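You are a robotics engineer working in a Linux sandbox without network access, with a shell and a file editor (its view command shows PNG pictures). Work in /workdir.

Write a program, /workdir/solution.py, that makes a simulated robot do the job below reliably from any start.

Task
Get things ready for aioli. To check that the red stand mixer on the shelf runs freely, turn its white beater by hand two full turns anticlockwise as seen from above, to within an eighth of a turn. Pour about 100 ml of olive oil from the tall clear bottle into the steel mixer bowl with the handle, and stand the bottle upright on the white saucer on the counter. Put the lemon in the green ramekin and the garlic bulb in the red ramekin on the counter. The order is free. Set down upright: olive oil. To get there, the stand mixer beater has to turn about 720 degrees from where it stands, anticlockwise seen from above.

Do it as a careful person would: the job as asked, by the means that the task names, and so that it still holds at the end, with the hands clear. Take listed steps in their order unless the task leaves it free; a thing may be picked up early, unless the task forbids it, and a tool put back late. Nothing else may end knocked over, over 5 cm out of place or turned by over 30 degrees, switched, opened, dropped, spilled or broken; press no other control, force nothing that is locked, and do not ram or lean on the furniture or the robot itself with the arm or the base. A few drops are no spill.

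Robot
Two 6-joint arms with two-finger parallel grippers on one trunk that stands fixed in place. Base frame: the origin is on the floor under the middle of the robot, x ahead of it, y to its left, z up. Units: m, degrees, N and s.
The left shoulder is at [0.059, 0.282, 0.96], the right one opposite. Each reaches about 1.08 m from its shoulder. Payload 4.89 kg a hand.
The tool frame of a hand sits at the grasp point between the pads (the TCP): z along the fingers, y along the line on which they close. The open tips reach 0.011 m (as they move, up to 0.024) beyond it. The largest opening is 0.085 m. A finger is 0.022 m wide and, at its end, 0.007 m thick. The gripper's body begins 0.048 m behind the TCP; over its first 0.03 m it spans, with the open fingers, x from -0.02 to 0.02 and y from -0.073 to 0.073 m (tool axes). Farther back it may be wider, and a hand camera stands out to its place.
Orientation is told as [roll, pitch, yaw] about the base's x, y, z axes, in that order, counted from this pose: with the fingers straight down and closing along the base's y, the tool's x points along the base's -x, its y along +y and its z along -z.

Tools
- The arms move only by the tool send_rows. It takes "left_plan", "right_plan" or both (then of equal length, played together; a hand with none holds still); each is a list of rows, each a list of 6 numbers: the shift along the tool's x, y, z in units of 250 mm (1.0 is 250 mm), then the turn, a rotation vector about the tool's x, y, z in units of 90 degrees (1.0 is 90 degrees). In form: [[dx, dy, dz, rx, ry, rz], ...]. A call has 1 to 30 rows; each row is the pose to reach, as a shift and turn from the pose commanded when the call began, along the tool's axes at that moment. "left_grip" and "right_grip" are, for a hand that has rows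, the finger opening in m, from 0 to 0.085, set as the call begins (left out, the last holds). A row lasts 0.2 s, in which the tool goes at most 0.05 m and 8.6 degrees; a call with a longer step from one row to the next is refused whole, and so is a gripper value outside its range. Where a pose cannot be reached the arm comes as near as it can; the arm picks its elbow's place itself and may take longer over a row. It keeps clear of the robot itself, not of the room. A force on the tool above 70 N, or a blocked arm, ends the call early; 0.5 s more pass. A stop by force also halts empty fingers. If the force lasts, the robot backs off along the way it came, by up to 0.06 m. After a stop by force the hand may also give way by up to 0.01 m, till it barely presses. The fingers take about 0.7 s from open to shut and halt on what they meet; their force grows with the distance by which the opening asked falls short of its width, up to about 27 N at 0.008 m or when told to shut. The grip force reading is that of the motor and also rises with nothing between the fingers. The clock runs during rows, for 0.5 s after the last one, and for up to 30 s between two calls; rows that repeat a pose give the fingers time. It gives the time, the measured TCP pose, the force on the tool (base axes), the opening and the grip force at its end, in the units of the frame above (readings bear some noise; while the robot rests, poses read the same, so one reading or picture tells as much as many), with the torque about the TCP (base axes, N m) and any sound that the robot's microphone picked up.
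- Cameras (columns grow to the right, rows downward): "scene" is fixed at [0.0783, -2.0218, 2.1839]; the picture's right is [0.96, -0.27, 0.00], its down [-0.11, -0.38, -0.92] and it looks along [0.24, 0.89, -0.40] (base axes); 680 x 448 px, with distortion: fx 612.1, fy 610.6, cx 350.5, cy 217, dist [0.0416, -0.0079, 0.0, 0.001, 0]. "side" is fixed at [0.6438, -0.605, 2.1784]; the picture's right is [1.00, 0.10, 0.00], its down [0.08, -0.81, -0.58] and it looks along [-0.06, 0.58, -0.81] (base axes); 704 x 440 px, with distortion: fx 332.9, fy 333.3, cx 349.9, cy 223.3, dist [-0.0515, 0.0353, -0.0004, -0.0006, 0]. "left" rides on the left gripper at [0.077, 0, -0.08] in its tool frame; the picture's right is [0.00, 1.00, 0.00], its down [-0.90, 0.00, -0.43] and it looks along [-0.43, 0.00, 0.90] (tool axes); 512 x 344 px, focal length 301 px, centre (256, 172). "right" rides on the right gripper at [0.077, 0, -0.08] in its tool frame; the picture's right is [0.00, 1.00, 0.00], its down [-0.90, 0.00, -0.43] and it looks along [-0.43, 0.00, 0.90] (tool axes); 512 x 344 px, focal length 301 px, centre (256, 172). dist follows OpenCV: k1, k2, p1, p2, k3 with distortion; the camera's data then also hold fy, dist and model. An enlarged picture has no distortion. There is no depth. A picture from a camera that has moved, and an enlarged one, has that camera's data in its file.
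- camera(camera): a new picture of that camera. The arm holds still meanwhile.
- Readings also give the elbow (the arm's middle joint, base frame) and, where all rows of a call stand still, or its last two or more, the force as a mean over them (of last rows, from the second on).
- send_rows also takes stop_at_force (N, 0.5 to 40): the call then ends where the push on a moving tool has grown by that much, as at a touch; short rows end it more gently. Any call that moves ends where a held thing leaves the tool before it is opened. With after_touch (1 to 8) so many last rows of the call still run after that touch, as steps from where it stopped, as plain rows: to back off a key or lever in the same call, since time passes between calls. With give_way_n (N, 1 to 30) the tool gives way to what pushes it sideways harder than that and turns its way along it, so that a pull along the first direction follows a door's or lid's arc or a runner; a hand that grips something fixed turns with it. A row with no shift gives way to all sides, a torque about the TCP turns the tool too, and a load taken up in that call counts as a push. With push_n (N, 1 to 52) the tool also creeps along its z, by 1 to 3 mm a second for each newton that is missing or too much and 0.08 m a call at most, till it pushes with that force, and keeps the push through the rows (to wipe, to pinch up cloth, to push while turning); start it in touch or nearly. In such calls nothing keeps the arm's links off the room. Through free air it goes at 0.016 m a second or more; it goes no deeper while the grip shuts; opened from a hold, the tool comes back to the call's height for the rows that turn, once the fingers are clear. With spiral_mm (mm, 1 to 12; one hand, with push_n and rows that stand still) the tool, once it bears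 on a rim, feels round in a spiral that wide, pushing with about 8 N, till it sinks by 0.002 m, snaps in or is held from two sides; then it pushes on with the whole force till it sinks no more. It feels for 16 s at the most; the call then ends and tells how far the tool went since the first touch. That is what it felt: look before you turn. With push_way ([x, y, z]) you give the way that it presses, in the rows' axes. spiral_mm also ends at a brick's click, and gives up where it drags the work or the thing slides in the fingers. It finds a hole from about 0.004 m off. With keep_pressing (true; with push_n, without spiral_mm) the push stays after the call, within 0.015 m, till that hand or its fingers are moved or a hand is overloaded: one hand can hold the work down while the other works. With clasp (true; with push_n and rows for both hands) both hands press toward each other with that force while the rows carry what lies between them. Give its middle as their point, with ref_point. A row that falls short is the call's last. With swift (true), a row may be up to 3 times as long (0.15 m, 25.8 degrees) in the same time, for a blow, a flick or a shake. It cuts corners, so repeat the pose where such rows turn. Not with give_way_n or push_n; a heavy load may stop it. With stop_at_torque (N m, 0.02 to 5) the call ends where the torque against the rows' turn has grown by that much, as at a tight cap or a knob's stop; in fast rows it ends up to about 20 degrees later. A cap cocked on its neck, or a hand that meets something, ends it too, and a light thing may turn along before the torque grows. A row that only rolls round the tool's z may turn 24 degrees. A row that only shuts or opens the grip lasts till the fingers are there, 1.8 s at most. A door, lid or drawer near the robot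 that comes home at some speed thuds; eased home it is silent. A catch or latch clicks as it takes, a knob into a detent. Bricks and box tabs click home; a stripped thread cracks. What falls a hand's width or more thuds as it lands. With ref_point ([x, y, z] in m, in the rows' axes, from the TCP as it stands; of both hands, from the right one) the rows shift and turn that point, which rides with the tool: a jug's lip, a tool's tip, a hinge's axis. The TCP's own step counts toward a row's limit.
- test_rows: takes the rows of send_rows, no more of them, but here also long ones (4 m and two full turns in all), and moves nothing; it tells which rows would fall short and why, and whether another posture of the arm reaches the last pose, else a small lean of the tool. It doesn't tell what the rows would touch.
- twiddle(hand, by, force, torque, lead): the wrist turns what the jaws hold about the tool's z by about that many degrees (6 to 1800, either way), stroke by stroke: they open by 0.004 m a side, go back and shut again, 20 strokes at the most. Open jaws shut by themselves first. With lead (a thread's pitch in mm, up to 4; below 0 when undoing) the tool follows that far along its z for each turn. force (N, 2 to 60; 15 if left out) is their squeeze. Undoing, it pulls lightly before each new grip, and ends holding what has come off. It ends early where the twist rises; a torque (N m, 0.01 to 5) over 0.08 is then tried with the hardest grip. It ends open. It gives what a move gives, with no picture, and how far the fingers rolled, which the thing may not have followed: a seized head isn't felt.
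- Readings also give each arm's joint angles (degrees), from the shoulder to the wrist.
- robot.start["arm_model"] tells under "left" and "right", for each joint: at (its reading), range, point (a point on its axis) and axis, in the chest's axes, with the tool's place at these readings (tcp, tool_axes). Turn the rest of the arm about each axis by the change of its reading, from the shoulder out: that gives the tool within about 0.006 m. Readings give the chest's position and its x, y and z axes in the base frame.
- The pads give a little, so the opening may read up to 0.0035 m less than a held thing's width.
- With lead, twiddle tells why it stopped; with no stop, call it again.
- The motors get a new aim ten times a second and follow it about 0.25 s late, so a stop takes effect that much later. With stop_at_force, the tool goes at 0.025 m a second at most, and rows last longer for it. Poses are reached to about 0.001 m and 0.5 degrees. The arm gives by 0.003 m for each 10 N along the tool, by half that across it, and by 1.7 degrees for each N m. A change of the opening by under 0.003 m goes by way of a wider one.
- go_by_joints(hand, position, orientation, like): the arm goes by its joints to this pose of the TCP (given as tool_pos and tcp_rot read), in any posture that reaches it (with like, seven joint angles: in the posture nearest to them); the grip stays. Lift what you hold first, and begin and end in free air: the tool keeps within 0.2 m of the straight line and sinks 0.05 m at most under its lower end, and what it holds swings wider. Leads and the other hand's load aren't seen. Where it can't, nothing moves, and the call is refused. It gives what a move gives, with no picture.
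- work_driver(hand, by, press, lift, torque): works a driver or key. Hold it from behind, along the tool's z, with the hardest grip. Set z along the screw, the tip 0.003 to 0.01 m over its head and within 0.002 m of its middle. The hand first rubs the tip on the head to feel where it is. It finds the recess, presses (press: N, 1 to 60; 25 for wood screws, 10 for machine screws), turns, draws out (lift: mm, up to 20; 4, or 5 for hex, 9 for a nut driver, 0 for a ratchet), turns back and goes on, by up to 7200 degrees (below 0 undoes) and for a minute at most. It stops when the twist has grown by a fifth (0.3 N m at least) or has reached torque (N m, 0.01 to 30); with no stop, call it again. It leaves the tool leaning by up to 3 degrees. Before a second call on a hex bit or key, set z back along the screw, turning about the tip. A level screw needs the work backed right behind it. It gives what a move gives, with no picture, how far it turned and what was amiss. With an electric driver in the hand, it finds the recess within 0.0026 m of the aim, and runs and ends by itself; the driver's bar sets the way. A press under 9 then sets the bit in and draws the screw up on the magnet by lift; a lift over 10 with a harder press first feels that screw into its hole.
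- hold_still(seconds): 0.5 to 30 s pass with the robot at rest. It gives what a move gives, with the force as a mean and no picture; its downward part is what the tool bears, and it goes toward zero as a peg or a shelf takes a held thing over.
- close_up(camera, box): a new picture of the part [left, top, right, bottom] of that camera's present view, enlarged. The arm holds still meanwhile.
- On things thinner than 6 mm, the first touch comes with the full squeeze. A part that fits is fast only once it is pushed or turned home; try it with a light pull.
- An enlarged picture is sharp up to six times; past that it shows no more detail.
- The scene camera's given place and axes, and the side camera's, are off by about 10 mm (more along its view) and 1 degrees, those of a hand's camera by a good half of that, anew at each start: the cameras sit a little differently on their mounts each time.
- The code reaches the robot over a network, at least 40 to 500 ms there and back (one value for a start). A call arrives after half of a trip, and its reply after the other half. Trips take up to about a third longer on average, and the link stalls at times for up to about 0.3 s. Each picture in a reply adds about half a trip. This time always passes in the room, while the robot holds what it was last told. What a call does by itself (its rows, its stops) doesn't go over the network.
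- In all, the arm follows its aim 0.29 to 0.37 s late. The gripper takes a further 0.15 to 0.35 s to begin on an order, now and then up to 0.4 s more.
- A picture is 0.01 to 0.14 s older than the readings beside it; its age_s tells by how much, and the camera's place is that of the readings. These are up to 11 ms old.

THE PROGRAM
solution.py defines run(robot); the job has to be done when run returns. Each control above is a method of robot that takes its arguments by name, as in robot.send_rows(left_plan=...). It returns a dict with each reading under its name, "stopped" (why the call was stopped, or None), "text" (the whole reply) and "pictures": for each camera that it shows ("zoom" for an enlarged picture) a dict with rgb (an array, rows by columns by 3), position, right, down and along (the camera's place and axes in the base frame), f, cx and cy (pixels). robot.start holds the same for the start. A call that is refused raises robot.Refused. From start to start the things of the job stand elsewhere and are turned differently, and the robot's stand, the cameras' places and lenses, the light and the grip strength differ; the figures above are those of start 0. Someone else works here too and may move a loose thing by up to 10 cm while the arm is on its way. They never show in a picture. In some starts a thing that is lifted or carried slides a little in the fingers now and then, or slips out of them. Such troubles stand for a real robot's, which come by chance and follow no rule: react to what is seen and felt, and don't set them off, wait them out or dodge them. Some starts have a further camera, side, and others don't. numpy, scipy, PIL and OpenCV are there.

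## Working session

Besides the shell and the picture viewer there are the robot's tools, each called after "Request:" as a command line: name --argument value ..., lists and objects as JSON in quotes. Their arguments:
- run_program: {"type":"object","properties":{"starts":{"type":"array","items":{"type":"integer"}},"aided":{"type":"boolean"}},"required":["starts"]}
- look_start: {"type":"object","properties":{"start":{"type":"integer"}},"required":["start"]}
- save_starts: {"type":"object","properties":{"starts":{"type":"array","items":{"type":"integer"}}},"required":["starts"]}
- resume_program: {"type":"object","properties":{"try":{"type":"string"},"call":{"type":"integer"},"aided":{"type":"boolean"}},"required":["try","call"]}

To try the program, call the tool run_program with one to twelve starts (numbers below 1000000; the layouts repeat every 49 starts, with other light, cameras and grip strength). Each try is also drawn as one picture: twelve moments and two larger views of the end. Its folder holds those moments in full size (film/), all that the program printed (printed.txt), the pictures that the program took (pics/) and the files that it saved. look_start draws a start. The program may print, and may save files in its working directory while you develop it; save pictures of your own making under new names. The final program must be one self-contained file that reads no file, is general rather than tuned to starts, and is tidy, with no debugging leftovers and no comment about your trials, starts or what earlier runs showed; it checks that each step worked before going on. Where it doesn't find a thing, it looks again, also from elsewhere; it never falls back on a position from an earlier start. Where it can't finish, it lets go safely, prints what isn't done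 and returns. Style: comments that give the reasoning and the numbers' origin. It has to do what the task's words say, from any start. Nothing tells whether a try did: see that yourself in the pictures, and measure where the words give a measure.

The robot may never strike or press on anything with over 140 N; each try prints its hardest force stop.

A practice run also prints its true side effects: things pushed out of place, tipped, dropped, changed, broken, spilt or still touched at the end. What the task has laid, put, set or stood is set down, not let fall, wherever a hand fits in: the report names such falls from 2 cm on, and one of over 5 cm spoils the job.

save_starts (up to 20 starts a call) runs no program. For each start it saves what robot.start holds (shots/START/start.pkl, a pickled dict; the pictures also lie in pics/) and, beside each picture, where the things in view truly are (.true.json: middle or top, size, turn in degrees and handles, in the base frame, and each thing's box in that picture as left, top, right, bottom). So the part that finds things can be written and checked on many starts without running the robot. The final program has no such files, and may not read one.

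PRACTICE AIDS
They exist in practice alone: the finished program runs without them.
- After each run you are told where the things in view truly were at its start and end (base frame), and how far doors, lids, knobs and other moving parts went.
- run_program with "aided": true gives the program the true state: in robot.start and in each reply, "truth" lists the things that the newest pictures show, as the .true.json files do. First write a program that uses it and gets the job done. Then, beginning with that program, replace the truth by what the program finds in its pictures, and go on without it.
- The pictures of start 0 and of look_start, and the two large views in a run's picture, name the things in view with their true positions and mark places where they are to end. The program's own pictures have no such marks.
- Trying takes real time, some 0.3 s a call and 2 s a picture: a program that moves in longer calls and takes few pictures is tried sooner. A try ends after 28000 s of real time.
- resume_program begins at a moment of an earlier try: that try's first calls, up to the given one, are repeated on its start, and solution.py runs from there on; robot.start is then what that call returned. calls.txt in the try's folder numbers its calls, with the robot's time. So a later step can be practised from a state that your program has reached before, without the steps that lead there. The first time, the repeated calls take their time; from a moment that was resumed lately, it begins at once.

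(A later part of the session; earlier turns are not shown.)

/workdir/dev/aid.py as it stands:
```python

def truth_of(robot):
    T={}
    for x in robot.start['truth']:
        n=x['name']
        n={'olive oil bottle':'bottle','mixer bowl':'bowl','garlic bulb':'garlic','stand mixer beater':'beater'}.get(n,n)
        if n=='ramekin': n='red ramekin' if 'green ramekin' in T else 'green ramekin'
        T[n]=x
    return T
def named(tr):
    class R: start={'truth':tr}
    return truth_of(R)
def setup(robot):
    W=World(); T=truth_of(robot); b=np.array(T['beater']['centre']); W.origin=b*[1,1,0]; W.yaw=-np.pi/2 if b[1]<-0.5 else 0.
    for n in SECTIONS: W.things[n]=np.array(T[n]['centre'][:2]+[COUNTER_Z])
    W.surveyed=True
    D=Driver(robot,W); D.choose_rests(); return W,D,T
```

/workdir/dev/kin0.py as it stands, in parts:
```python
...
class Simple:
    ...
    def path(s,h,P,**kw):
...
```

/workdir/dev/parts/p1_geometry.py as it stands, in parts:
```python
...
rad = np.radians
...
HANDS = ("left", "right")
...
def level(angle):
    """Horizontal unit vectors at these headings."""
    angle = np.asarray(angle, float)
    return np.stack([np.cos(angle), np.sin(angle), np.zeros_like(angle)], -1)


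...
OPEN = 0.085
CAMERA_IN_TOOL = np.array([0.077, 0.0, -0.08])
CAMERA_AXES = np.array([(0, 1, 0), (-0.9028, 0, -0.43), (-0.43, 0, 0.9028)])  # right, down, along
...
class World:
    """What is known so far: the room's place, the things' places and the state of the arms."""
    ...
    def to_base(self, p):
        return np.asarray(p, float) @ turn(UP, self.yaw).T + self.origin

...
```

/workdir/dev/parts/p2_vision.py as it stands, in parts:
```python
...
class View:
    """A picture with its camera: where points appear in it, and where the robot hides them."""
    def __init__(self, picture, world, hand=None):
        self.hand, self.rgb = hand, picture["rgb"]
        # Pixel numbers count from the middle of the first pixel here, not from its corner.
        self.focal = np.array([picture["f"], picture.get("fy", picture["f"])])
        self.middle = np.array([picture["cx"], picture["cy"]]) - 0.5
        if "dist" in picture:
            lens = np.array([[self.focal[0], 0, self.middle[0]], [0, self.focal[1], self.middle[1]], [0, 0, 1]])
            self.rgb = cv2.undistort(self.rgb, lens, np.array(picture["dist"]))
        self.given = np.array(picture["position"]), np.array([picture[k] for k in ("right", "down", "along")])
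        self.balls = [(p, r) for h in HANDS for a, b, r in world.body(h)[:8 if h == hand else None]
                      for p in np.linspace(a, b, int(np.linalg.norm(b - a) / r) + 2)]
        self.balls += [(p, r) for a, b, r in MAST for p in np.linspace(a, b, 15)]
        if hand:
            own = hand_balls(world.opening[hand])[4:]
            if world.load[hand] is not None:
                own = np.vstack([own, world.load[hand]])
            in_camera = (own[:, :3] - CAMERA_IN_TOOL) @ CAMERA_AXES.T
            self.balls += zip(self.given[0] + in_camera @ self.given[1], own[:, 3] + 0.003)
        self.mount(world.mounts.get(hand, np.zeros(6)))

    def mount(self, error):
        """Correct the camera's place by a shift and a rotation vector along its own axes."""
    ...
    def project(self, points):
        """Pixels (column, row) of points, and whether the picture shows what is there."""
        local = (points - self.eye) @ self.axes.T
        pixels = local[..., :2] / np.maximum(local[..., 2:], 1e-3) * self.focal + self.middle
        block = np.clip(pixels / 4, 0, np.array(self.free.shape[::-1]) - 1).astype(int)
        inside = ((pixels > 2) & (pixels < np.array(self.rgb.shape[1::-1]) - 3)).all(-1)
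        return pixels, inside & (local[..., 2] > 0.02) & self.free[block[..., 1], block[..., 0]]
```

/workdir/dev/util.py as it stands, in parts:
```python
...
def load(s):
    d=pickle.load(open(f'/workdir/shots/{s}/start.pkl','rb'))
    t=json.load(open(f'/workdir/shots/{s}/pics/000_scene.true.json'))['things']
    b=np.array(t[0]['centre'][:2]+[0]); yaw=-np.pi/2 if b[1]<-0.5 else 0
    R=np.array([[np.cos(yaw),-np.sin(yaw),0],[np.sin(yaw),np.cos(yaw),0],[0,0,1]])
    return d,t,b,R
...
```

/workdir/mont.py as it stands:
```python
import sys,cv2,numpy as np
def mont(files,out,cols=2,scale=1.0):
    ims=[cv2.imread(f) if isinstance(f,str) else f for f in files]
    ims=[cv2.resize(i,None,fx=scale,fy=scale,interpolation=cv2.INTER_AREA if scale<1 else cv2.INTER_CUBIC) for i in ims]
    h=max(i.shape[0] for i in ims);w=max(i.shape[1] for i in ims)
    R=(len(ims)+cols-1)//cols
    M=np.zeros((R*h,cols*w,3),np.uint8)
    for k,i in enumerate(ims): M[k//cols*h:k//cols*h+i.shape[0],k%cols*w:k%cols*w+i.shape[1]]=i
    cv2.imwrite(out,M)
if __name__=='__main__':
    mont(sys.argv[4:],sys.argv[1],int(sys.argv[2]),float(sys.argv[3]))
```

```bash
cd /workdir/runs; tail -12 011_start4/calls.txt; grep -n "bottle" 011_start4/printed.txt | cut -c1-140 | head; echo; head -12 011_start23/printed.txt | cut -c1-150; echo; for d in 011_*; do grep moved $d/printed.txt | awk -v d=$d '{s=$0; sub(/.*dist \[/,"",s); gsub(/[],]/,"",s); split(s,a," "); m=(a[1]<a[2])?a[1]:a[2]; if (m>0.12 && n++<1) print d, $0}'; done | cut -c1-160; cd ../dev; python3 - <<'E'
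from util import *
import glob
a=sorted(glob.glob('../runs/011_start23/film/*')); print(len(a),a[:3]); 
L=pickle.load(open('../runs/011_start23/views.pkl','rb'))['log']
mont(a[:2]+[L[0]['pic']['rgb'][:,:,::-1]]+sorted(glob.glob('../runs/011_start4/film/*'))[-3:],'/tmp/a.png',3,0.8)
E
```

```text
116 322.4 s camera
117 327.4 s send_rows
118 327.8 s camera
119 335.2 s send_rows
120 335.6 s camera
121 337.7 s send_rows
122 338.1 s camera
123 341.9 s send_rows
124 344.8 s send_rows
125 348.3 s send_rows
126 379.2 s hold_still
127 381.0 s send_rows
25:    raise Stuck("the bottle has slipped out of the fingers")
26:<run_path>.Stuck: the bottle has slipped out of the fingers
28:   moved bottle [0.456 0.194 1.025] -> [0.618 0.27  0.9  ] 93 t 381.0 other dist [0.03, 0.55]

   moved bowl [0.414 0.407 0.948] -> [0.315 0.408 0.95 ] 4 t 13.0  dist [0.22, 0.7]
   moved bowl [0.318 0.411 0.949] -> [0.408 0.414 1.33 ] 42 t 37.8 survey dist [0.35, 0.7]
   moved bowl [0.407 0.416 1.333] -> [0.575 0.272 1.369] 47 t 55.6 survey dist [0.1, 0.71]
   moved bowl [0.575 0.272 1.368] -> [0.406 0.418 1.333] 43 t 59.8 survey dist [0.26, 0.61]
   moved bowl [0.407 0.417 1.334] -> [0.235 0.494 1.258] 21 t 69.1 survey dist [0.15, 0.71]
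   moved bowl [0.235 0.494 1.259] -> [0.407 0.417 1.333] 43 t 72.6 survey dist [0.23, 0.79]
   moved bowl [0.408 0.416 1.332] -> [0.312 0.407 1.24 ] 21 t 88.0 bottle dist [0.24, 0.71]
   moved bowl [0.311 0.407 1.239] -> [0.41  0.414 1.332] 44 t 90.8 bottle dist [0.13, 0.7]
   moved bowl [0.41  0.414 1.332] -> [0.4   0.395 1.326] 32 t 100.5 bowl dist [0.17, 0.71]
   moved bowl [0.4   0.394 1.326] -> [0.498 0.262 1.255] 11 t 104.4 bowl dist [0.04, 0.68]
   moved bowl [0.498 0.262 1.255] -> [0.585 0.237 1.321] 22 t 106.8 beater far dist [0.13, 0.57]
   stopped: stopped in row 7 (left hand): the force on the tool passed its limit at 76 N (the readings are from after the  106.8

011_start18    moved green ramekin [0.616 0.043 0.968] -> [0.565 0.04  1.145] 51 t 240.6 check lemon dist [0.48, 0.21]
011_start23    moved bowl [0.414 0.407 0.948] -> [0.315 0.408 0.95 ] 4 t 13.0  dist [0.22, 0.7]
011_start5    moved green ramekin [ 0.758 -0.144  0.968] -> [ 0.7   -0.143  1.145] 51 t 212.2 check lemon dist [0.68, 0.21]
011_start84    moved green ramekin [ 0.497 -1.056  0.968] -> [ 0.456 -0.769  1.038] 42 t 213.8 check lemon dist [1.39, 0.29]
12 ['../runs/011_start23/film/00_0s.png', '../runs/011_start23/film/01_21s.png', '../runs/011_start23/film/02_38s.png']
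```

View /tmp/a.png

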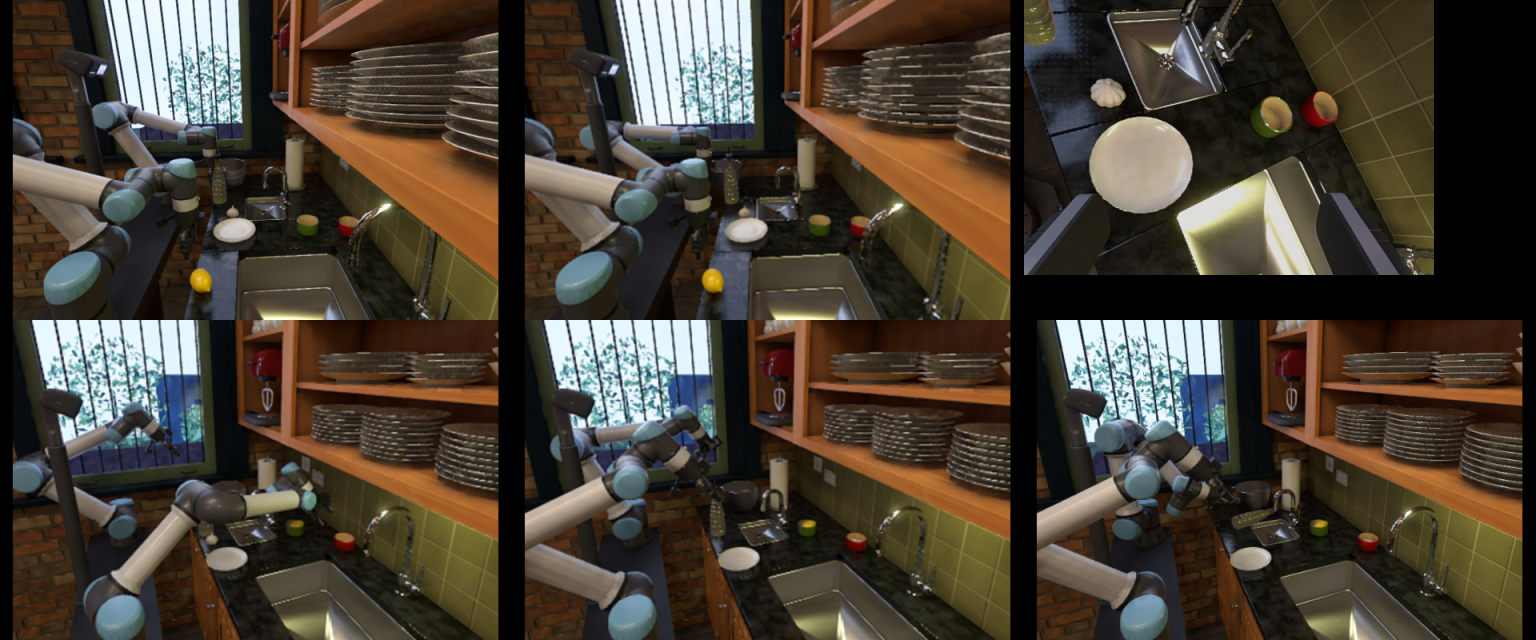

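```bash
cd /workdir/dev; cat > data.py <<'E'
import glob,pickle,json,sys,time,warnings,numpy as np,cv2
warnings.simplefilter('ignore'); np.set_printoptions(precision=3,suppress=True,linewidth=170)
sys.path.insert(0,'/workdir'); from mont import mont
for f in('p1_geometry','p2_vision','p3_driver'): exec(compile(open(f'/workdir/dev/parts/{f}.py').read(),f,'exec'))
exec(open('/workdir/dev/aid.py').read())
RUNS=[r for r in sorted(glob.glob('/workdir/runs/01[01]_*')) if not r.endswith('start23')]
def start_world(st):
    W=World()
    for h in HANDS: W.joints[h]=rad(np.delete(st[h+'_joint angles'],2)); W.opening[h]=min(st[h+'_gripper_width'],OPEN)
    return W
def load_run(r,keep=lambda e:True):
    d=pickle.load(open(r+'/views.pkl','rb')); st=d['start']; W=start_world(st); W.origin,W.yaw=d['origin'],d['yaw']; V=[]; T=named(st['truth'])
    for h in HANDS:
        v=View(st['pictures'][h],W,h); v.tag='start'; v.truth=dict(T); v.opening=W.opening[h]; v.loaded=False; v.index=-1; V.append(v)
    for i,e in enumerate(d['log']):
        T=dict(T); T.update(e['truth'])
        if not keep(e): continue
        W.joints,W.opening,W.load=e['joints'],e['opening'],e['load']
        v=View(e['pic'],W,e['hand']); v.tag=e['tag']; v.truth=T; v.shown=set(e['truth']); v.opening=e['opening'][e['hand']]; v.loaded=e['load'][e['hand']] is not None; v.index=i; V.append(v)
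    return W,V,st
def bgr(v,g=1): return np.ascontiguousarray((255*(v.rgb[:,:,::-1]/255)**g).astype('u1'))
def dots(im,px,c=(0,255,0),s=1):
    for p in np.reshape(px,(-1,2)): cv2.circle(im,tuple(np.round((p+.5)*s-.5).astype(int)),1 if s>1 else 0,c,-1)
E
python3 - <<'E'
from data import *
ims=[]
for r in RUNS[0],RUNS[4],RUNS[7]:
    W,V,st=load_run(r); U=[v for v in V if v.hand=='right' and v.opening>0.084 and not v.loaded]; print(len(U))
    m=np.median([v.rgb/np.median(v.rgb[290:330,60:120]) for v in U],0); m=np.clip(m*70,0,255).astype('u1')[:,:,::-1]
    G=np.median([np.hypot(*np.gradient(cv2.GaussianBlur(np.log(v.rgb.mean(2)+8),(0,0),0.8))) for v in U],0); G=cv2.cvtColor(np.clip(G*1200,0,255).astype('u1'),cv2.COLOR_GRAY2BGR)
    for im in m,G:
        im=cv2.resize(im[190:,:200],None,fx=2.6,fy=2.6,interpolation=cv2.INTER_CUBIC)
        P=np.array([(x,y,z) for x in(0.011,-0.011) for y in(-0.0425,-0.0495) for z in(0.011,-0.0265)]); L=(P-CAMERA_IN_TOOL)@CAMERA_AXES.T; px=L[:,:2]/L[:,2:]*300.9+[255.5,171.5]
        dots(im,px-[0,190],(0,0,255),2.6); ims.append(im)
mont(ims[::2]+ims[1::2],'/tmp/a.png',3,1)
E
```

```text
11
8
15
```

View /tmp/a.png

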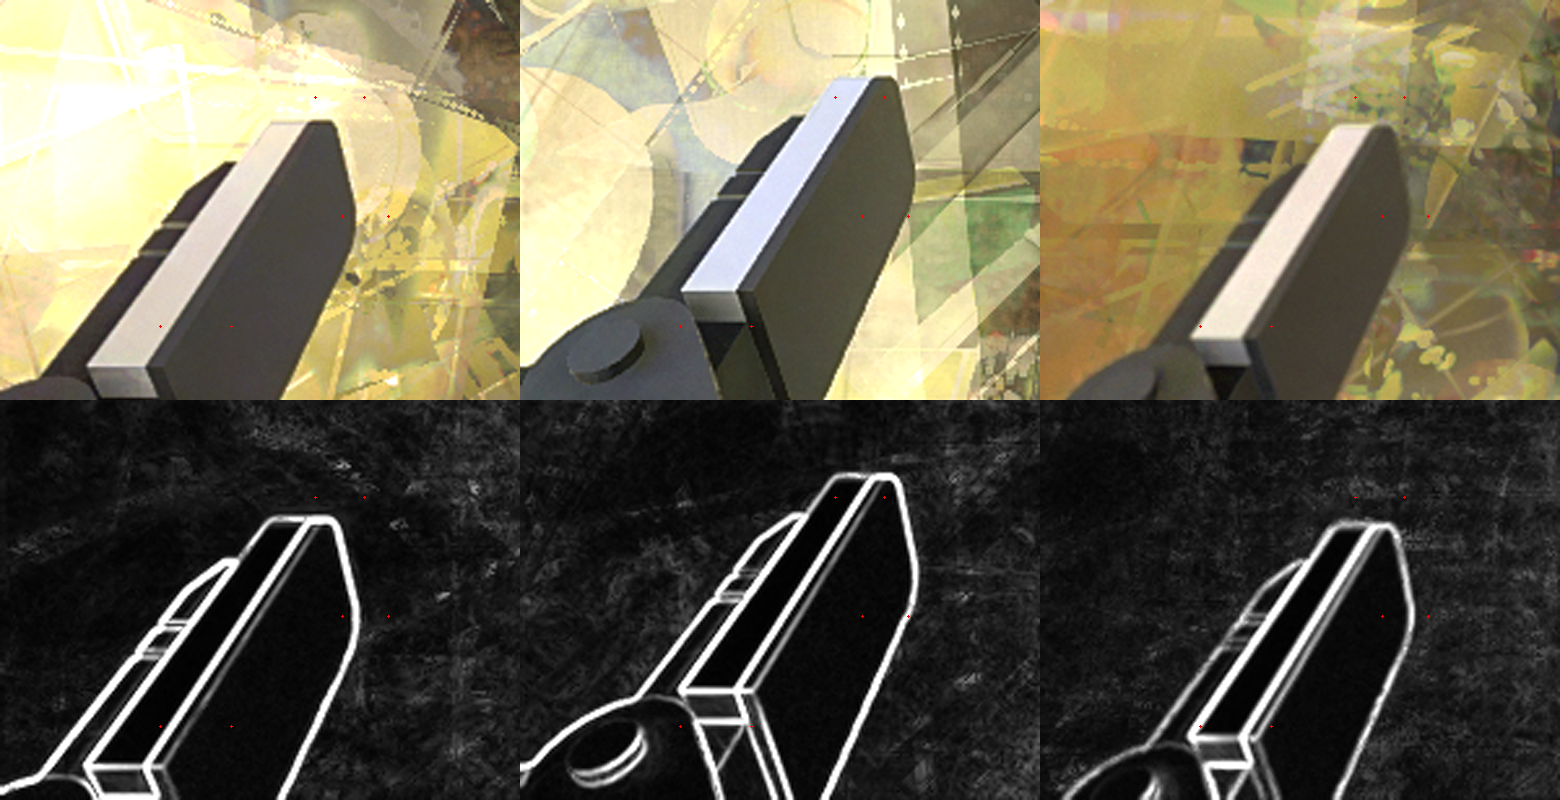

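```bash
cd /workdir/dev; cat >> parts/p2_vision.py <<'E'

    def edges(self, blur):
        """Edges as vectors of up to unit length at twice their direction, so that sides don't count."""
        if blur not in self.cache:
            # Logarithms make a step independent of the exposure; the 12 keeps the grain of dark parts down.
            logs = cv2.GaussianBlur(np.log(self.rgb + np.float32(12)), (0, 0), 0.7)
            down, across = np.gradient(logs, axis=(0, 1))
            xx, xy, yy = (cv2.GaussianBlur((a * b).mean(2), (0, 0), 0.7)
                          for a, b in ((across, across), (across, down), (down, down)))
            field = np.dstack([yy - xx, -2 * xy]) / (xx + yy + 0.06 ** 2)[..., None]
            self.cache[blur] = cv2.GaussianBlur(field, (0, 0), blur) if blur else field
        return self.cache[blur]


def sample(image, pixels):
    flat = pixels.reshape(-1, pixels.shape[-2], 2).astype(np.float32)
    return cv2.remap(image, flat, None, cv2.INTER_LINEAR).reshape(pixels.shape[:-1] + image.shape[2:])


def along_edges(field, a, b):
    """How well short strokes from pixels a to pixels b lie along a picture's edges (-1 to 1)."""
    x, y = np.moveaxis(b - a, -1, 0)
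    edge = sample(field, (a + b) / 2)
    return (edge[..., 0] * (x * x - y * y) + edge[..., 1] * 2 * x * y) / (x * x + y * y + 1e-9)


def strokes(corners, count):
    """The starts and ends of short strokes along straight lines between pairs of corners."""
    corners = np.asarray(corners, float)
    points = np.linspace(corners[:, 0], corners[:, 1], count + 1)
    return np.array([points[:-1].reshape(-1, 3), points[1:].reshape(-1, 3)])


def optimise(score, start, spread, rounds=8, count=200):
    """Parameters near start with the best score, which takes many at once (cross-entropy method)."""
    rng = np.random.default_rng(0)
    mean, scatter = np.asarray(start, float), np.diag(np.square(spread))
    for _ in range(rounds):
        tries = np.vstack([mean, rng.multivariate_normal(mean, scatter, count)])
        best = tries[np.argsort(score(tries))[-count // 10:]]
        mean, scatter = best.mean(0), 0.15 * scatter + np.cov(best.T)
    return mean


# The edges of an open finger's pad that its camera sees, in the tool frame (m).
PAD_EDGES = np.array([[(0.011, 0.05, -0.0255), (0.011, 0.05, 0.007)], [(0.011, 0.044, -0.0255), (0.011, 0.044, 0.007)],
                      [(0.011, 0.0445, -0.0265), (0.011, 0.0495, -0.0265)], [(0.01, 0.0435, 0.0103), (0.01, 0.049, 0.0103)],
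                      [(0.007, 0.0425, 0.011), (-0.007, 0.0425, 0.011)], [(-0.011, 0.0425, 0.006), (-0.011, 0.0425, -0.02)]])


def find_mount(views):
    """How a hand's camera sits off its given place, from the open fingers in its pictures."""
    pads = (strokes(np.vstack([PAD_EDGES, PAD_EDGES * [1, -1, 1]]), 8) - CAMERA_IN_TOOL) @ CAMERA_AXES.T
    doubt = np.array([0.005] * 3 + [rad(0.5)] * 3)

    def score(errors, field):
        local = (pads[:, None] - errors[:, None, :3]) @ Rotation.from_rotvec(errors[:, 3:]).as_matrix()
        pixels = local[..., :2] / local[..., 2:] * views[0].focal + views[0].middle
        return along_edges(field, *pixels).mean(-1) - 0.002 * ((errors / doubt) ** 2).sum(-1)

    error = np.zeros(6)
    for blur, share in ((2.5, 1.2), (0, 0.3)):
        # What lies behind the fingers differs from picture to picture and averages out.
        field = np.mean([view.edges(blur) for view in views], 0)
        error = optimise(lambda errors: score(errors, field), error, share * doubt, 14, 1000)
    return error
E
sed -i 's/        self.hand, self.rgb = hand, picture\["rgb"\]/        self.hand, self.rgb, self.cache = hand, picture["rgb"], {}/' parts/p2_vision.py
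python3 - <<'E'
from data import *
ims=[];E=[]
for r in RUNS:
    W,V,st=load_run(r)
    for h in HANDS:
        U=[v for v in V if v.hand==h and v.opening>0.084 and not v.loaded]; t=time.time()
        e=find_mount(U); e1=find_mount(U[:1]); e3=find_mount(U[:3]); E.append(e); k=np.array([1000]*3+[57.3]*3)
        print(r[-10:],h[0],len(U),(e*k).round(1),((e1-e)*k).round(1),((e3-e)*k).round(1))
        if len(ims)<6 and len(U)>4:
            F=np.linalg.norm(np.mean([v.edges(0) for v in U],0),axis=2); im=cv2.resize(cv2.cvtColor((F*255).astype('u1'),cv2.COLOR_GRAY2BGR)[190:,:200],None,fx=2.6,fy=2.6,interpolation=cv2.INTER_CUBIC)
            L=((strokes(PAD_EDGES*[1,-1,1],8)-CAMERA_IN_TOOL)@CAMERA_AXES.T-e[:3])@Rotation.from_rotvec(e[3:]).as_matrix(); dots(im,L[...,:2]/L[...,2:]*300.9+[255.5,171.5-190],(0,0,255),2.6); ims.append(im)
print(np.mean(E,0)*k,np.std(E,0)*k,time.time()-t); mont(ims,'/tmp/a.png',3,1)
E
```

```text
010_start1 l 12 [-1.2 -3.3 -2.7  0.3 -0.6  0.3] [-0.6  0.7 -0.1  0.5  0.2 -0.1] [-0.5  0.5 -0.   0.3  0.2 -0.1]
010_start1 r 11 [ 1.   1.1  9.2  0.3 -0.3  0. ] [-0.4  0.5 -0.1  0.4  0.2 -0.1] [-0.4  0.4 -0.1  0.3  0.2 -0.1]
10_start35 l 1 [ -4.2  -0.6 -13.2   0.3   0.    0.7] [0. 0. 0. 0. 0. 0.] [0. 0. 0. 0. 0. 0.]
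10_start35 r 25 [-2.8 -4.8  2.8  0.6 -0.5 -0.2] [ 0.4  0.4 -0.2  0.3 -0.1  0.1] [ 0.6  0.4 -0.1  0.3 -0.2  0.2]
010_start9 l 21 [ 0.3 -1.9  4.9  0.8 -0.4 -0.5] [ 0.  -0.6  0.3 -0.4  0.   0. ] [ 0.1 -0.3  0.2 -0.2 -0.1  0. ]
010_start9 r 3 [-4.   2.1 -2.1  0.7  0.   0.2] [ 1.  -0.5 -0.  -0.3 -0.4  0.3] [0. 0. 0. 0. 0. 0.]
11_start11 l 12 [ 1.6  3.   2.7  0.6 -0.   0. ] [-0.2 -0.4  0.2 -0.3  0.1 -0. ] [-0.1  0.   0.   0.   0.1 -0. ]
11_start11 r 20 [-5.5  7.4  1.2 -0.  -0.2  0.2] [-0.3  0.8 -0.2  0.6  0.1 -0.1] [ 0.1  0.5 -0.3  0.3  0.   0.1]
11_start18 l 17 [2.2 2.6 6.4 0.8 0.1 0.1] [-0.2 -0.3  0.2 -0.2  0.1 -0.1] [-0.  -0.4  0.3 -0.3 -0.  -0.1]
11_start18 r 8 [-2.7  6.3  5.5  0.4 -0.4  0.2] [-0.   0.1  0.1  0.1  0.  -0. ] [-0.4  0.2  0.   0.1  0.2 -0.1]
011_start2 l 12 [ 0.3 -6.3  9.5  0.1  0.  -0.2] [-0.2  0.   0.  -0.   0.1 -0.1] [ 0.2  0.2 -0.   0.1 -0.1  0.1]
011_start2 r 22 [ 1.4  2.  -6.5  0.6 -0.3  0.3] [ 0.   0.1  0.1  0.   0.  -0. ] [ 0.1  0.1  0.1  0.  -0.   0. ]
011_start3 l 10 [ 3.6 -4.9 19.1  0.3  0.1  0.2] [-12.5  -5.4 -23.2   0.1   0.7  -0.6] [-0.3  3.4 -6.9  0.1  0.2  0.1]
011_start3 r 21 [ 5.  -0.2 -9.9  0.1  0.   0.5] [-0.1  0.6 -0.3  0.3  0.1  0. ] [-0.2  0.6 -0.3  0.3  0.1  0. ]
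011_start4 l 14 [-1.7 -0.5 14.2  0.4 -0.1  0.1] [ 0.4  0.3  0.2  0.3 -0.   0.3] [ 0.4  0.1  0.   0.1 -0.1  0.1]
011_start4 r 15 [ 3.3 -2.1 -2.6  0.5 -0.3 -0.1] [-0.4  0.  -0.1  0.   0.2 -0.1] [-0.3  0.3 -0.2  0.2  0.1 -0.1]
11_start44 l 15 [-1.6  0.5 -4.3  0.8 -0.2 -0.1] [-0.1  0.  -0.   0.   0.  -0. ] [-0.3  0.1 -0.   0.   0.1 -0. ]
11_start44 r 16 [ 4.8  3.8 -1.3  0.2  0.4  0.3] [-0.2  0.3 -0.2  0.1  0.1 -0. ] [-0.2  0.3 -0.2  0.2  0.1  0. ]
011_start5 l 10 [ 4.6 -3.4 -7.9  0.4  0.1  0.1] [ 0.3  0.1  0.2  0.1 -0.   0.2] [-0.2  0.1  0.   0.1  0.1 -0.1]
011_start5 r 25 [ -0.9   7.6 -14.4   0.3  -0.    0. ] [ 0.3  0.1  0.   0.1 -0.1  0. ] [-0.  0.  0.  0. -0.  0.]
11_start58 l 23 [1.7 1.7 3.5 0.7 0.4 0.3] [ 0.1 -0.4  0.3 -0.3 -0.   0.1] [ 0.1 -0.3  0.2 -0.2 -0.   0. ]
11_start58 r 10 [ 2.7  6.3  5.3  0.6 -0.1  0.2] [0.  0.  0.1 0.  0.  0. ] [-0.1  0.2 -0.   0.1  0.1 -0. ]
011_start7 l 10 [  0.5   2.7 -13.2   0.1   0.3   0. ] [-0.7  0.3  0.1  0.2  0.2 -0.2] [-0.3 -0.3  0.3 -0.1  0.1 -0.2]
011_start7 r 21 [ 1.2  2.6  1.   0.6  0.3 -0.6] [ 0.4 -0.1  0.1 -0.1 -0.2  0.1] [ 0.1 -0.1  0.  -0.  -0.   0. ]
011_start8 l 16 [-0.5 -0.7 -7.5  0.6  0.4  0.3] [-0.1 -0.2  0.2 -0.1  0.1  0.1] [ 0.  -0.1  0.1 -0.  -0.   0. ]
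011_start8 r 17 [ 1.3 -2.7 -9.   0.9 -0.1  0. ] [ 0.1 -0.1  0.  -0.  -0.   0. ] [ 0.  -0.3  0.3 -0.2  0.   0.1]
11_start84 l 1 [ 1.6  0.7 10.5  1.1  0.2 -0.2] [0. 0. 0. 0. 0. 0.] [0. 0. 0. 0. 0. 0.]
11_start84 r 22 [ 4.7 -1.1 -7.   0.4  0.  -0.5] [-0.  0. -0.  0.  0. -0.] [ 0.1 -0.   0.  -0.  -0.   0. ]
[ 0.599  0.639 -0.203  0.486 -0.037  0.057] [2.786 3.62  8.423 0.272 0.269 0.287] 2.589432716369629
```

View /tmp/a.png

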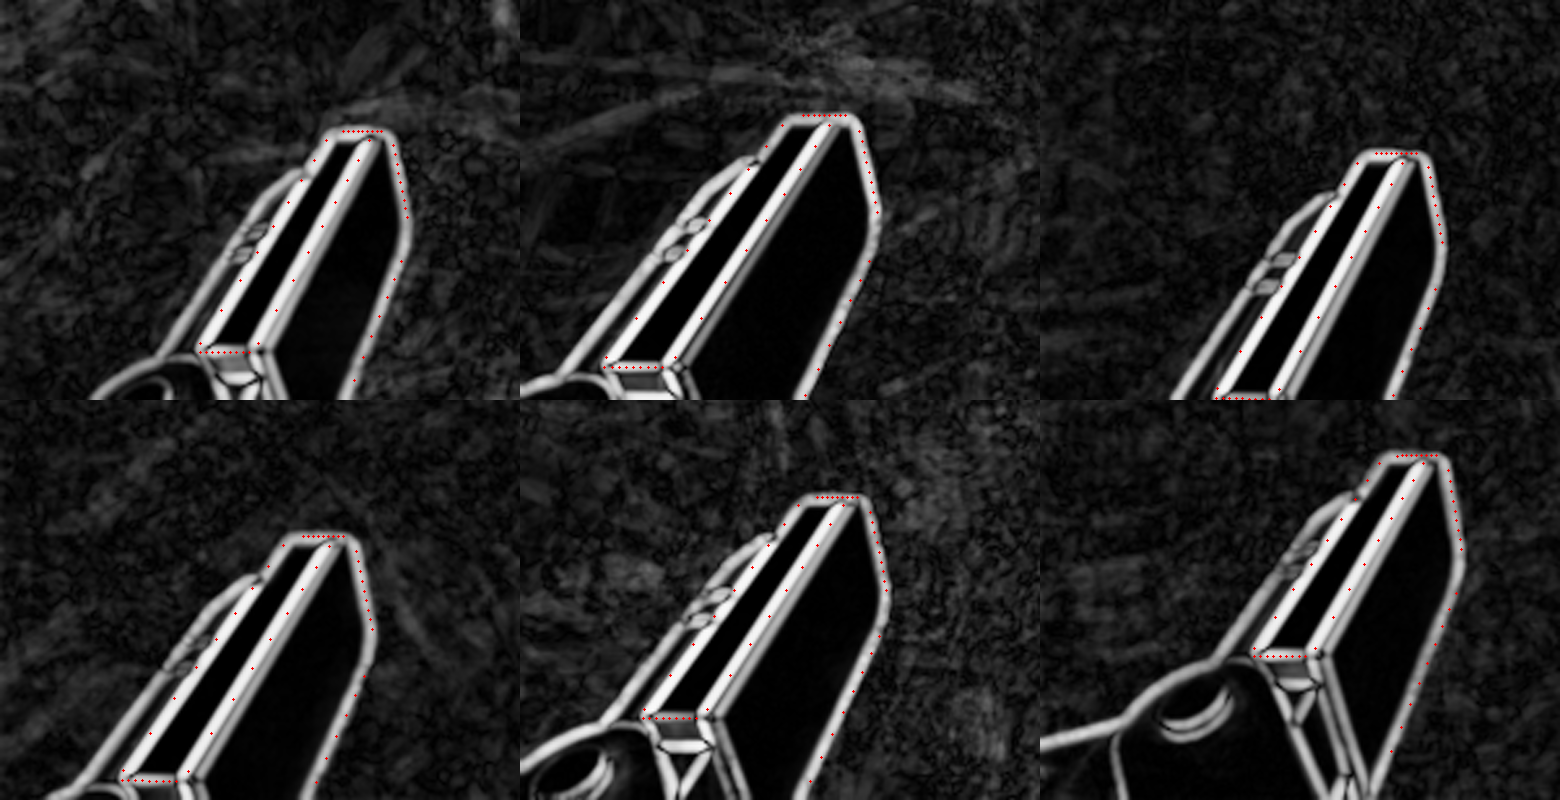

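```bash
cd /workdir/dev; sed -i 's/doubt = np.array(\[0.005\] \* 3 + \[rad(0.5)\] \* 3)/doubt = np.array([0.004, 0.004, 0.009, *rad([0.4, 0.4, 0.4])])  # as stated for these cameras/' parts/p2_vision.py
cat >> data.py <<'E'
def mounted(r,keep=lambda e:True,fresh=False):
    W,V,st=load_run(r,keep); f='/tmp/mount_'+r.split('/')[-1]+'.pkl'
    try:
        assert not fresh; M=pickle.load(open(f,'rb'))
    except Exception:
        M={h:find_mount([v for v in V if v.hand==h and v.opening>0.084 and not v.loaded][:6]) for h in HANDS}; pickle.dump(M,open(f,'wb'))
    W.mounts=M
    for v in V: v.mount(M[v.hand]); v.cache={}
    return W,V,st
def untouched(v,st0,n): return n in v.truth and n in st0 and np.linalg.norm(np.array(v.truth[n]['centre'])-st0[n]['centre'])<0.0015
E
cat > /tmp/col.py <<'E'
from data import *
S={k:[] for k in('lemon','garlic','saucer','green','red','inside','oil','bowl','counter','tile','sink')}; rng=np.random.default_rng(0)
for r in RUNS:
    W,V,st=mounted(r); T0=V[0].truth
    for v in V[:24]:
        im=cv2.GaussianBlur(v.rgb.astype('f4'),(0,0),0.8)
        def add(k,P):
            px,ok=v.project(P)
            if ok.mean()>0.9 and np.linalg.norm(P.mean(0)-v.eye)<0.7: S[k].append(sample(im,px)[ok])
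        for n,k,rr in(('lemon','lemon',.02),('garlic','garlic',.016),('saucer','saucer',.07),('bottle','oil',.02),('bowl','bowl',.05),('green ramekin','green',0),('red ramekin','red',0)):
            if not untouched(v,T0,n): continue
            c=np.array(v.truth[n]['centre']); a=np.arctan2(*(v.eye-c)[1::-1])
            if rr: add(k,c*[1,1,0]+[0,0,{'oil':.93,'saucer':.89,'garlic':.892}.get(k,c[2])]+rr*level(rng.uniform(0,7,8))*rng.uniform(.3,1,(8,1)))
            else:
                if np.linalg.norm((v.eye-c)[:2])>0.13: add(k,c+.045*level(a+rng.uniform(-.8,.8,8))+[0,0,.008])
                add('inside',c+.028*level(rng.uniform(0,7,8))+[0,0,.026])
        add('counter',W.to_base(np.c_[rng.uniform(-.4,-.28,8),rng.uniform(-.28,-.24,8),np.full(8,.87)])); add('tile',W.to_base(np.c_[np.full(8,.26),rng.uniform(-.5,-.2,8),rng.uniform(.9,1,8)])); add('sink',W.to_base(np.c_[rng.uniform(-.2,0,8),rng.uniform(-.9,-.6,8),np.full(8,.87)]))
pickle.dump(S,open('/tmp/S.pkl','wb'))
for k,x in S.items():
    x=np.vstack(x); L=np.log(x+6); print(f'{k:8s}',len(x),'G',np.percentile(x[:,1],[5,50,95]).round(),'R/G',np.percentile(L[:,0]-L[:,1],[5,25,50,75,95]).round(2),'B/G',np.percentile(L[:,2]-L[:,1],[5,25,50,75,95]).round(2))
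E
python3 - < /tmp/col.py
```

```text
lemon    520 G [123. 168. 236.] R/G [0.06 0.16 0.2  0.22 0.25] B/G [-2.85 -2.02 -1.56 -1.05 -0.63]
garlic   576 G [ 95. 162. 237.] R/G [0.02 0.06 0.07 0.09 0.12] B/G [-0.2  -0.13 -0.07 -0.02  0.03]
saucer   248 G [156. 203. 255.] R/G [-0.01  0.    0.04  0.06  0.07] B/G [-0.13 -0.11 -0.08 -0.06  0.  ]
green    416 G [37. 59. 95.] R/G [-0.33 -0.26 -0.22 -0.19  0.06] B/G [-1.58 -1.34 -1.19 -0.97 -0.13]
red      328 G [ 2.  5. 18.] R/G [1.19 1.74 2.03 2.23 2.38] B/G [-0.17 -0.02  0.08  0.17  0.28]
inside   672 G [ 57. 100. 154.] R/G [0.17 0.21 0.24 0.27 0.31] B/G [-0.58 -0.51 -0.46 -0.41 -0.3 ]
oil      640 G [ 55.  86. 156.] R/G [-0.06  0.    0.04  0.07  0.12] B/G [-0.52 -0.36 -0.26 -0.17  0.07]
bowl     600 G [ 31.  77. 246.] R/G [-0.08  0.    0.06  0.11  0.23] B/G [-0.22 -0.12 -0.04  0.05  0.18]
counter  408 G [ 12.  42. 219.] R/G [-0.08  0.    0.05  0.08  0.19] B/G [-0.35 -0.2  -0.15 -0.1   0.14]
tile     56 G [52. 64. 93.] R/G [0.08 0.11 0.13 0.15 0.16] B/G [-0.62 -0.61 -0.59 -0.57 -0.49]
sink     216 G [ 52. 125. 255.] R/G [-0.03 -0.    0.02  0.06  0.1 ] B/G [-0.36 -0.27 -0.22 -0.09  0.  ]
```

```bash
cd /workdir/dev; ls -la . parts; wc -l parts/*; cat build.sh; ls ../runs | tail -40
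```

```text
.:
total 100
drwxr-xr-x 4 agent agent 4096 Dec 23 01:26 .
drwxr-xr-x 7 agent agent 4096 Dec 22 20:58 ..
drwxr-xr-x 2 agent agent 4096 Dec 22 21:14 __pycache__
-rw-r--r-- 1 agent agent  685 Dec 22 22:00 aid.py
-rw-r--r-- 1 agent agent 4285 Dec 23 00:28 aided.py
-rw-r--r-- 1 agent agent  127 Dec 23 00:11 build.sh
-rw-r--r-- 1 agent agent 3448 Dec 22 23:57 collect.py
-rw-r--r-- 1 agent agent 2128 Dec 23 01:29 data.py
-rw-r--r-- 1 agent agent 2510 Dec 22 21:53 exp1.py
-rw-r--r-- 1 agent agent 1590 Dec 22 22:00 exp2.py
-rw-r--r-- 1 agent agent 3026 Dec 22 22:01 exp3.py
-rw-r--r-- 1 agent agent 1637 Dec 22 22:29 exp4.py
-rw-r--r-- 1 agent agent 2200 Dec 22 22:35 exp5.py
-rw-r--r-- 1 agent agent 2985 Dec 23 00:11 fake.py
-rw-r--r-- 1 agent agent 1234 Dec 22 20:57 kin0.py
-rw-r--r-- 1 agent agent 1939 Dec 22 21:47 m1.py
-rw-r--r-- 1 agent agent 1242 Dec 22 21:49 m2.py
-rw-r--r-- 1 agent agent  298 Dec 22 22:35 offline.py
-rw-r--r-- 1 agent agent  610 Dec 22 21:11 ortho.py
-rw-r--r-- 1 agent agent  697 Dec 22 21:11 ortho2.py
drwxr-xr-x 2 agent agent 4096 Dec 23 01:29 parts
-rw-r--r-- 1 agent agent  475 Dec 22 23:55 sheet.py
-rw-r--r-- 1 agent agent 1064 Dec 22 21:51 t1.py
-rw-r--r-- 1 agent agent 2610 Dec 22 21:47 util.py

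parts:
total 76
drwxr-xr-x 2 agent agent  4096 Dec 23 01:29 .
drwxr-xr-x 4 agent agent  4096 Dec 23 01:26 ..
-rw-r--r-- 1 agent agent 17271 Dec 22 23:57 p1_geometry.py
-rw-r--r-- 1 agent agent  6543 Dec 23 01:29 p2_vision.py
-rw-r--r-- 1 agent agent  9002 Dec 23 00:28 p3_driver.py
-rw-r--r-- 1 agent agent 28168 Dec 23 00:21 p4_job.py
  363 parts/p1_geometry.py
  115 parts/p2_vision.py
  175 parts/p3_driver.py
  493 parts/p4_job.py
 1146 total
cd /workdir; cat dev/parts/p1_geometry.py dev/parts/p2_vision.py dev/parts/p3_driver.py dev/parts/p4_job.py "$@" > solution.py
004_start9
005_start0
006_start0
007_start0
008_start0
009_start0
010_start1
010_start35
010_start9
011_start11
011_start18
011_start2
011_start23
011_start3
011_start4
011_start44
011_start5
011_start58
011_start7
011_start8
011_start84
```

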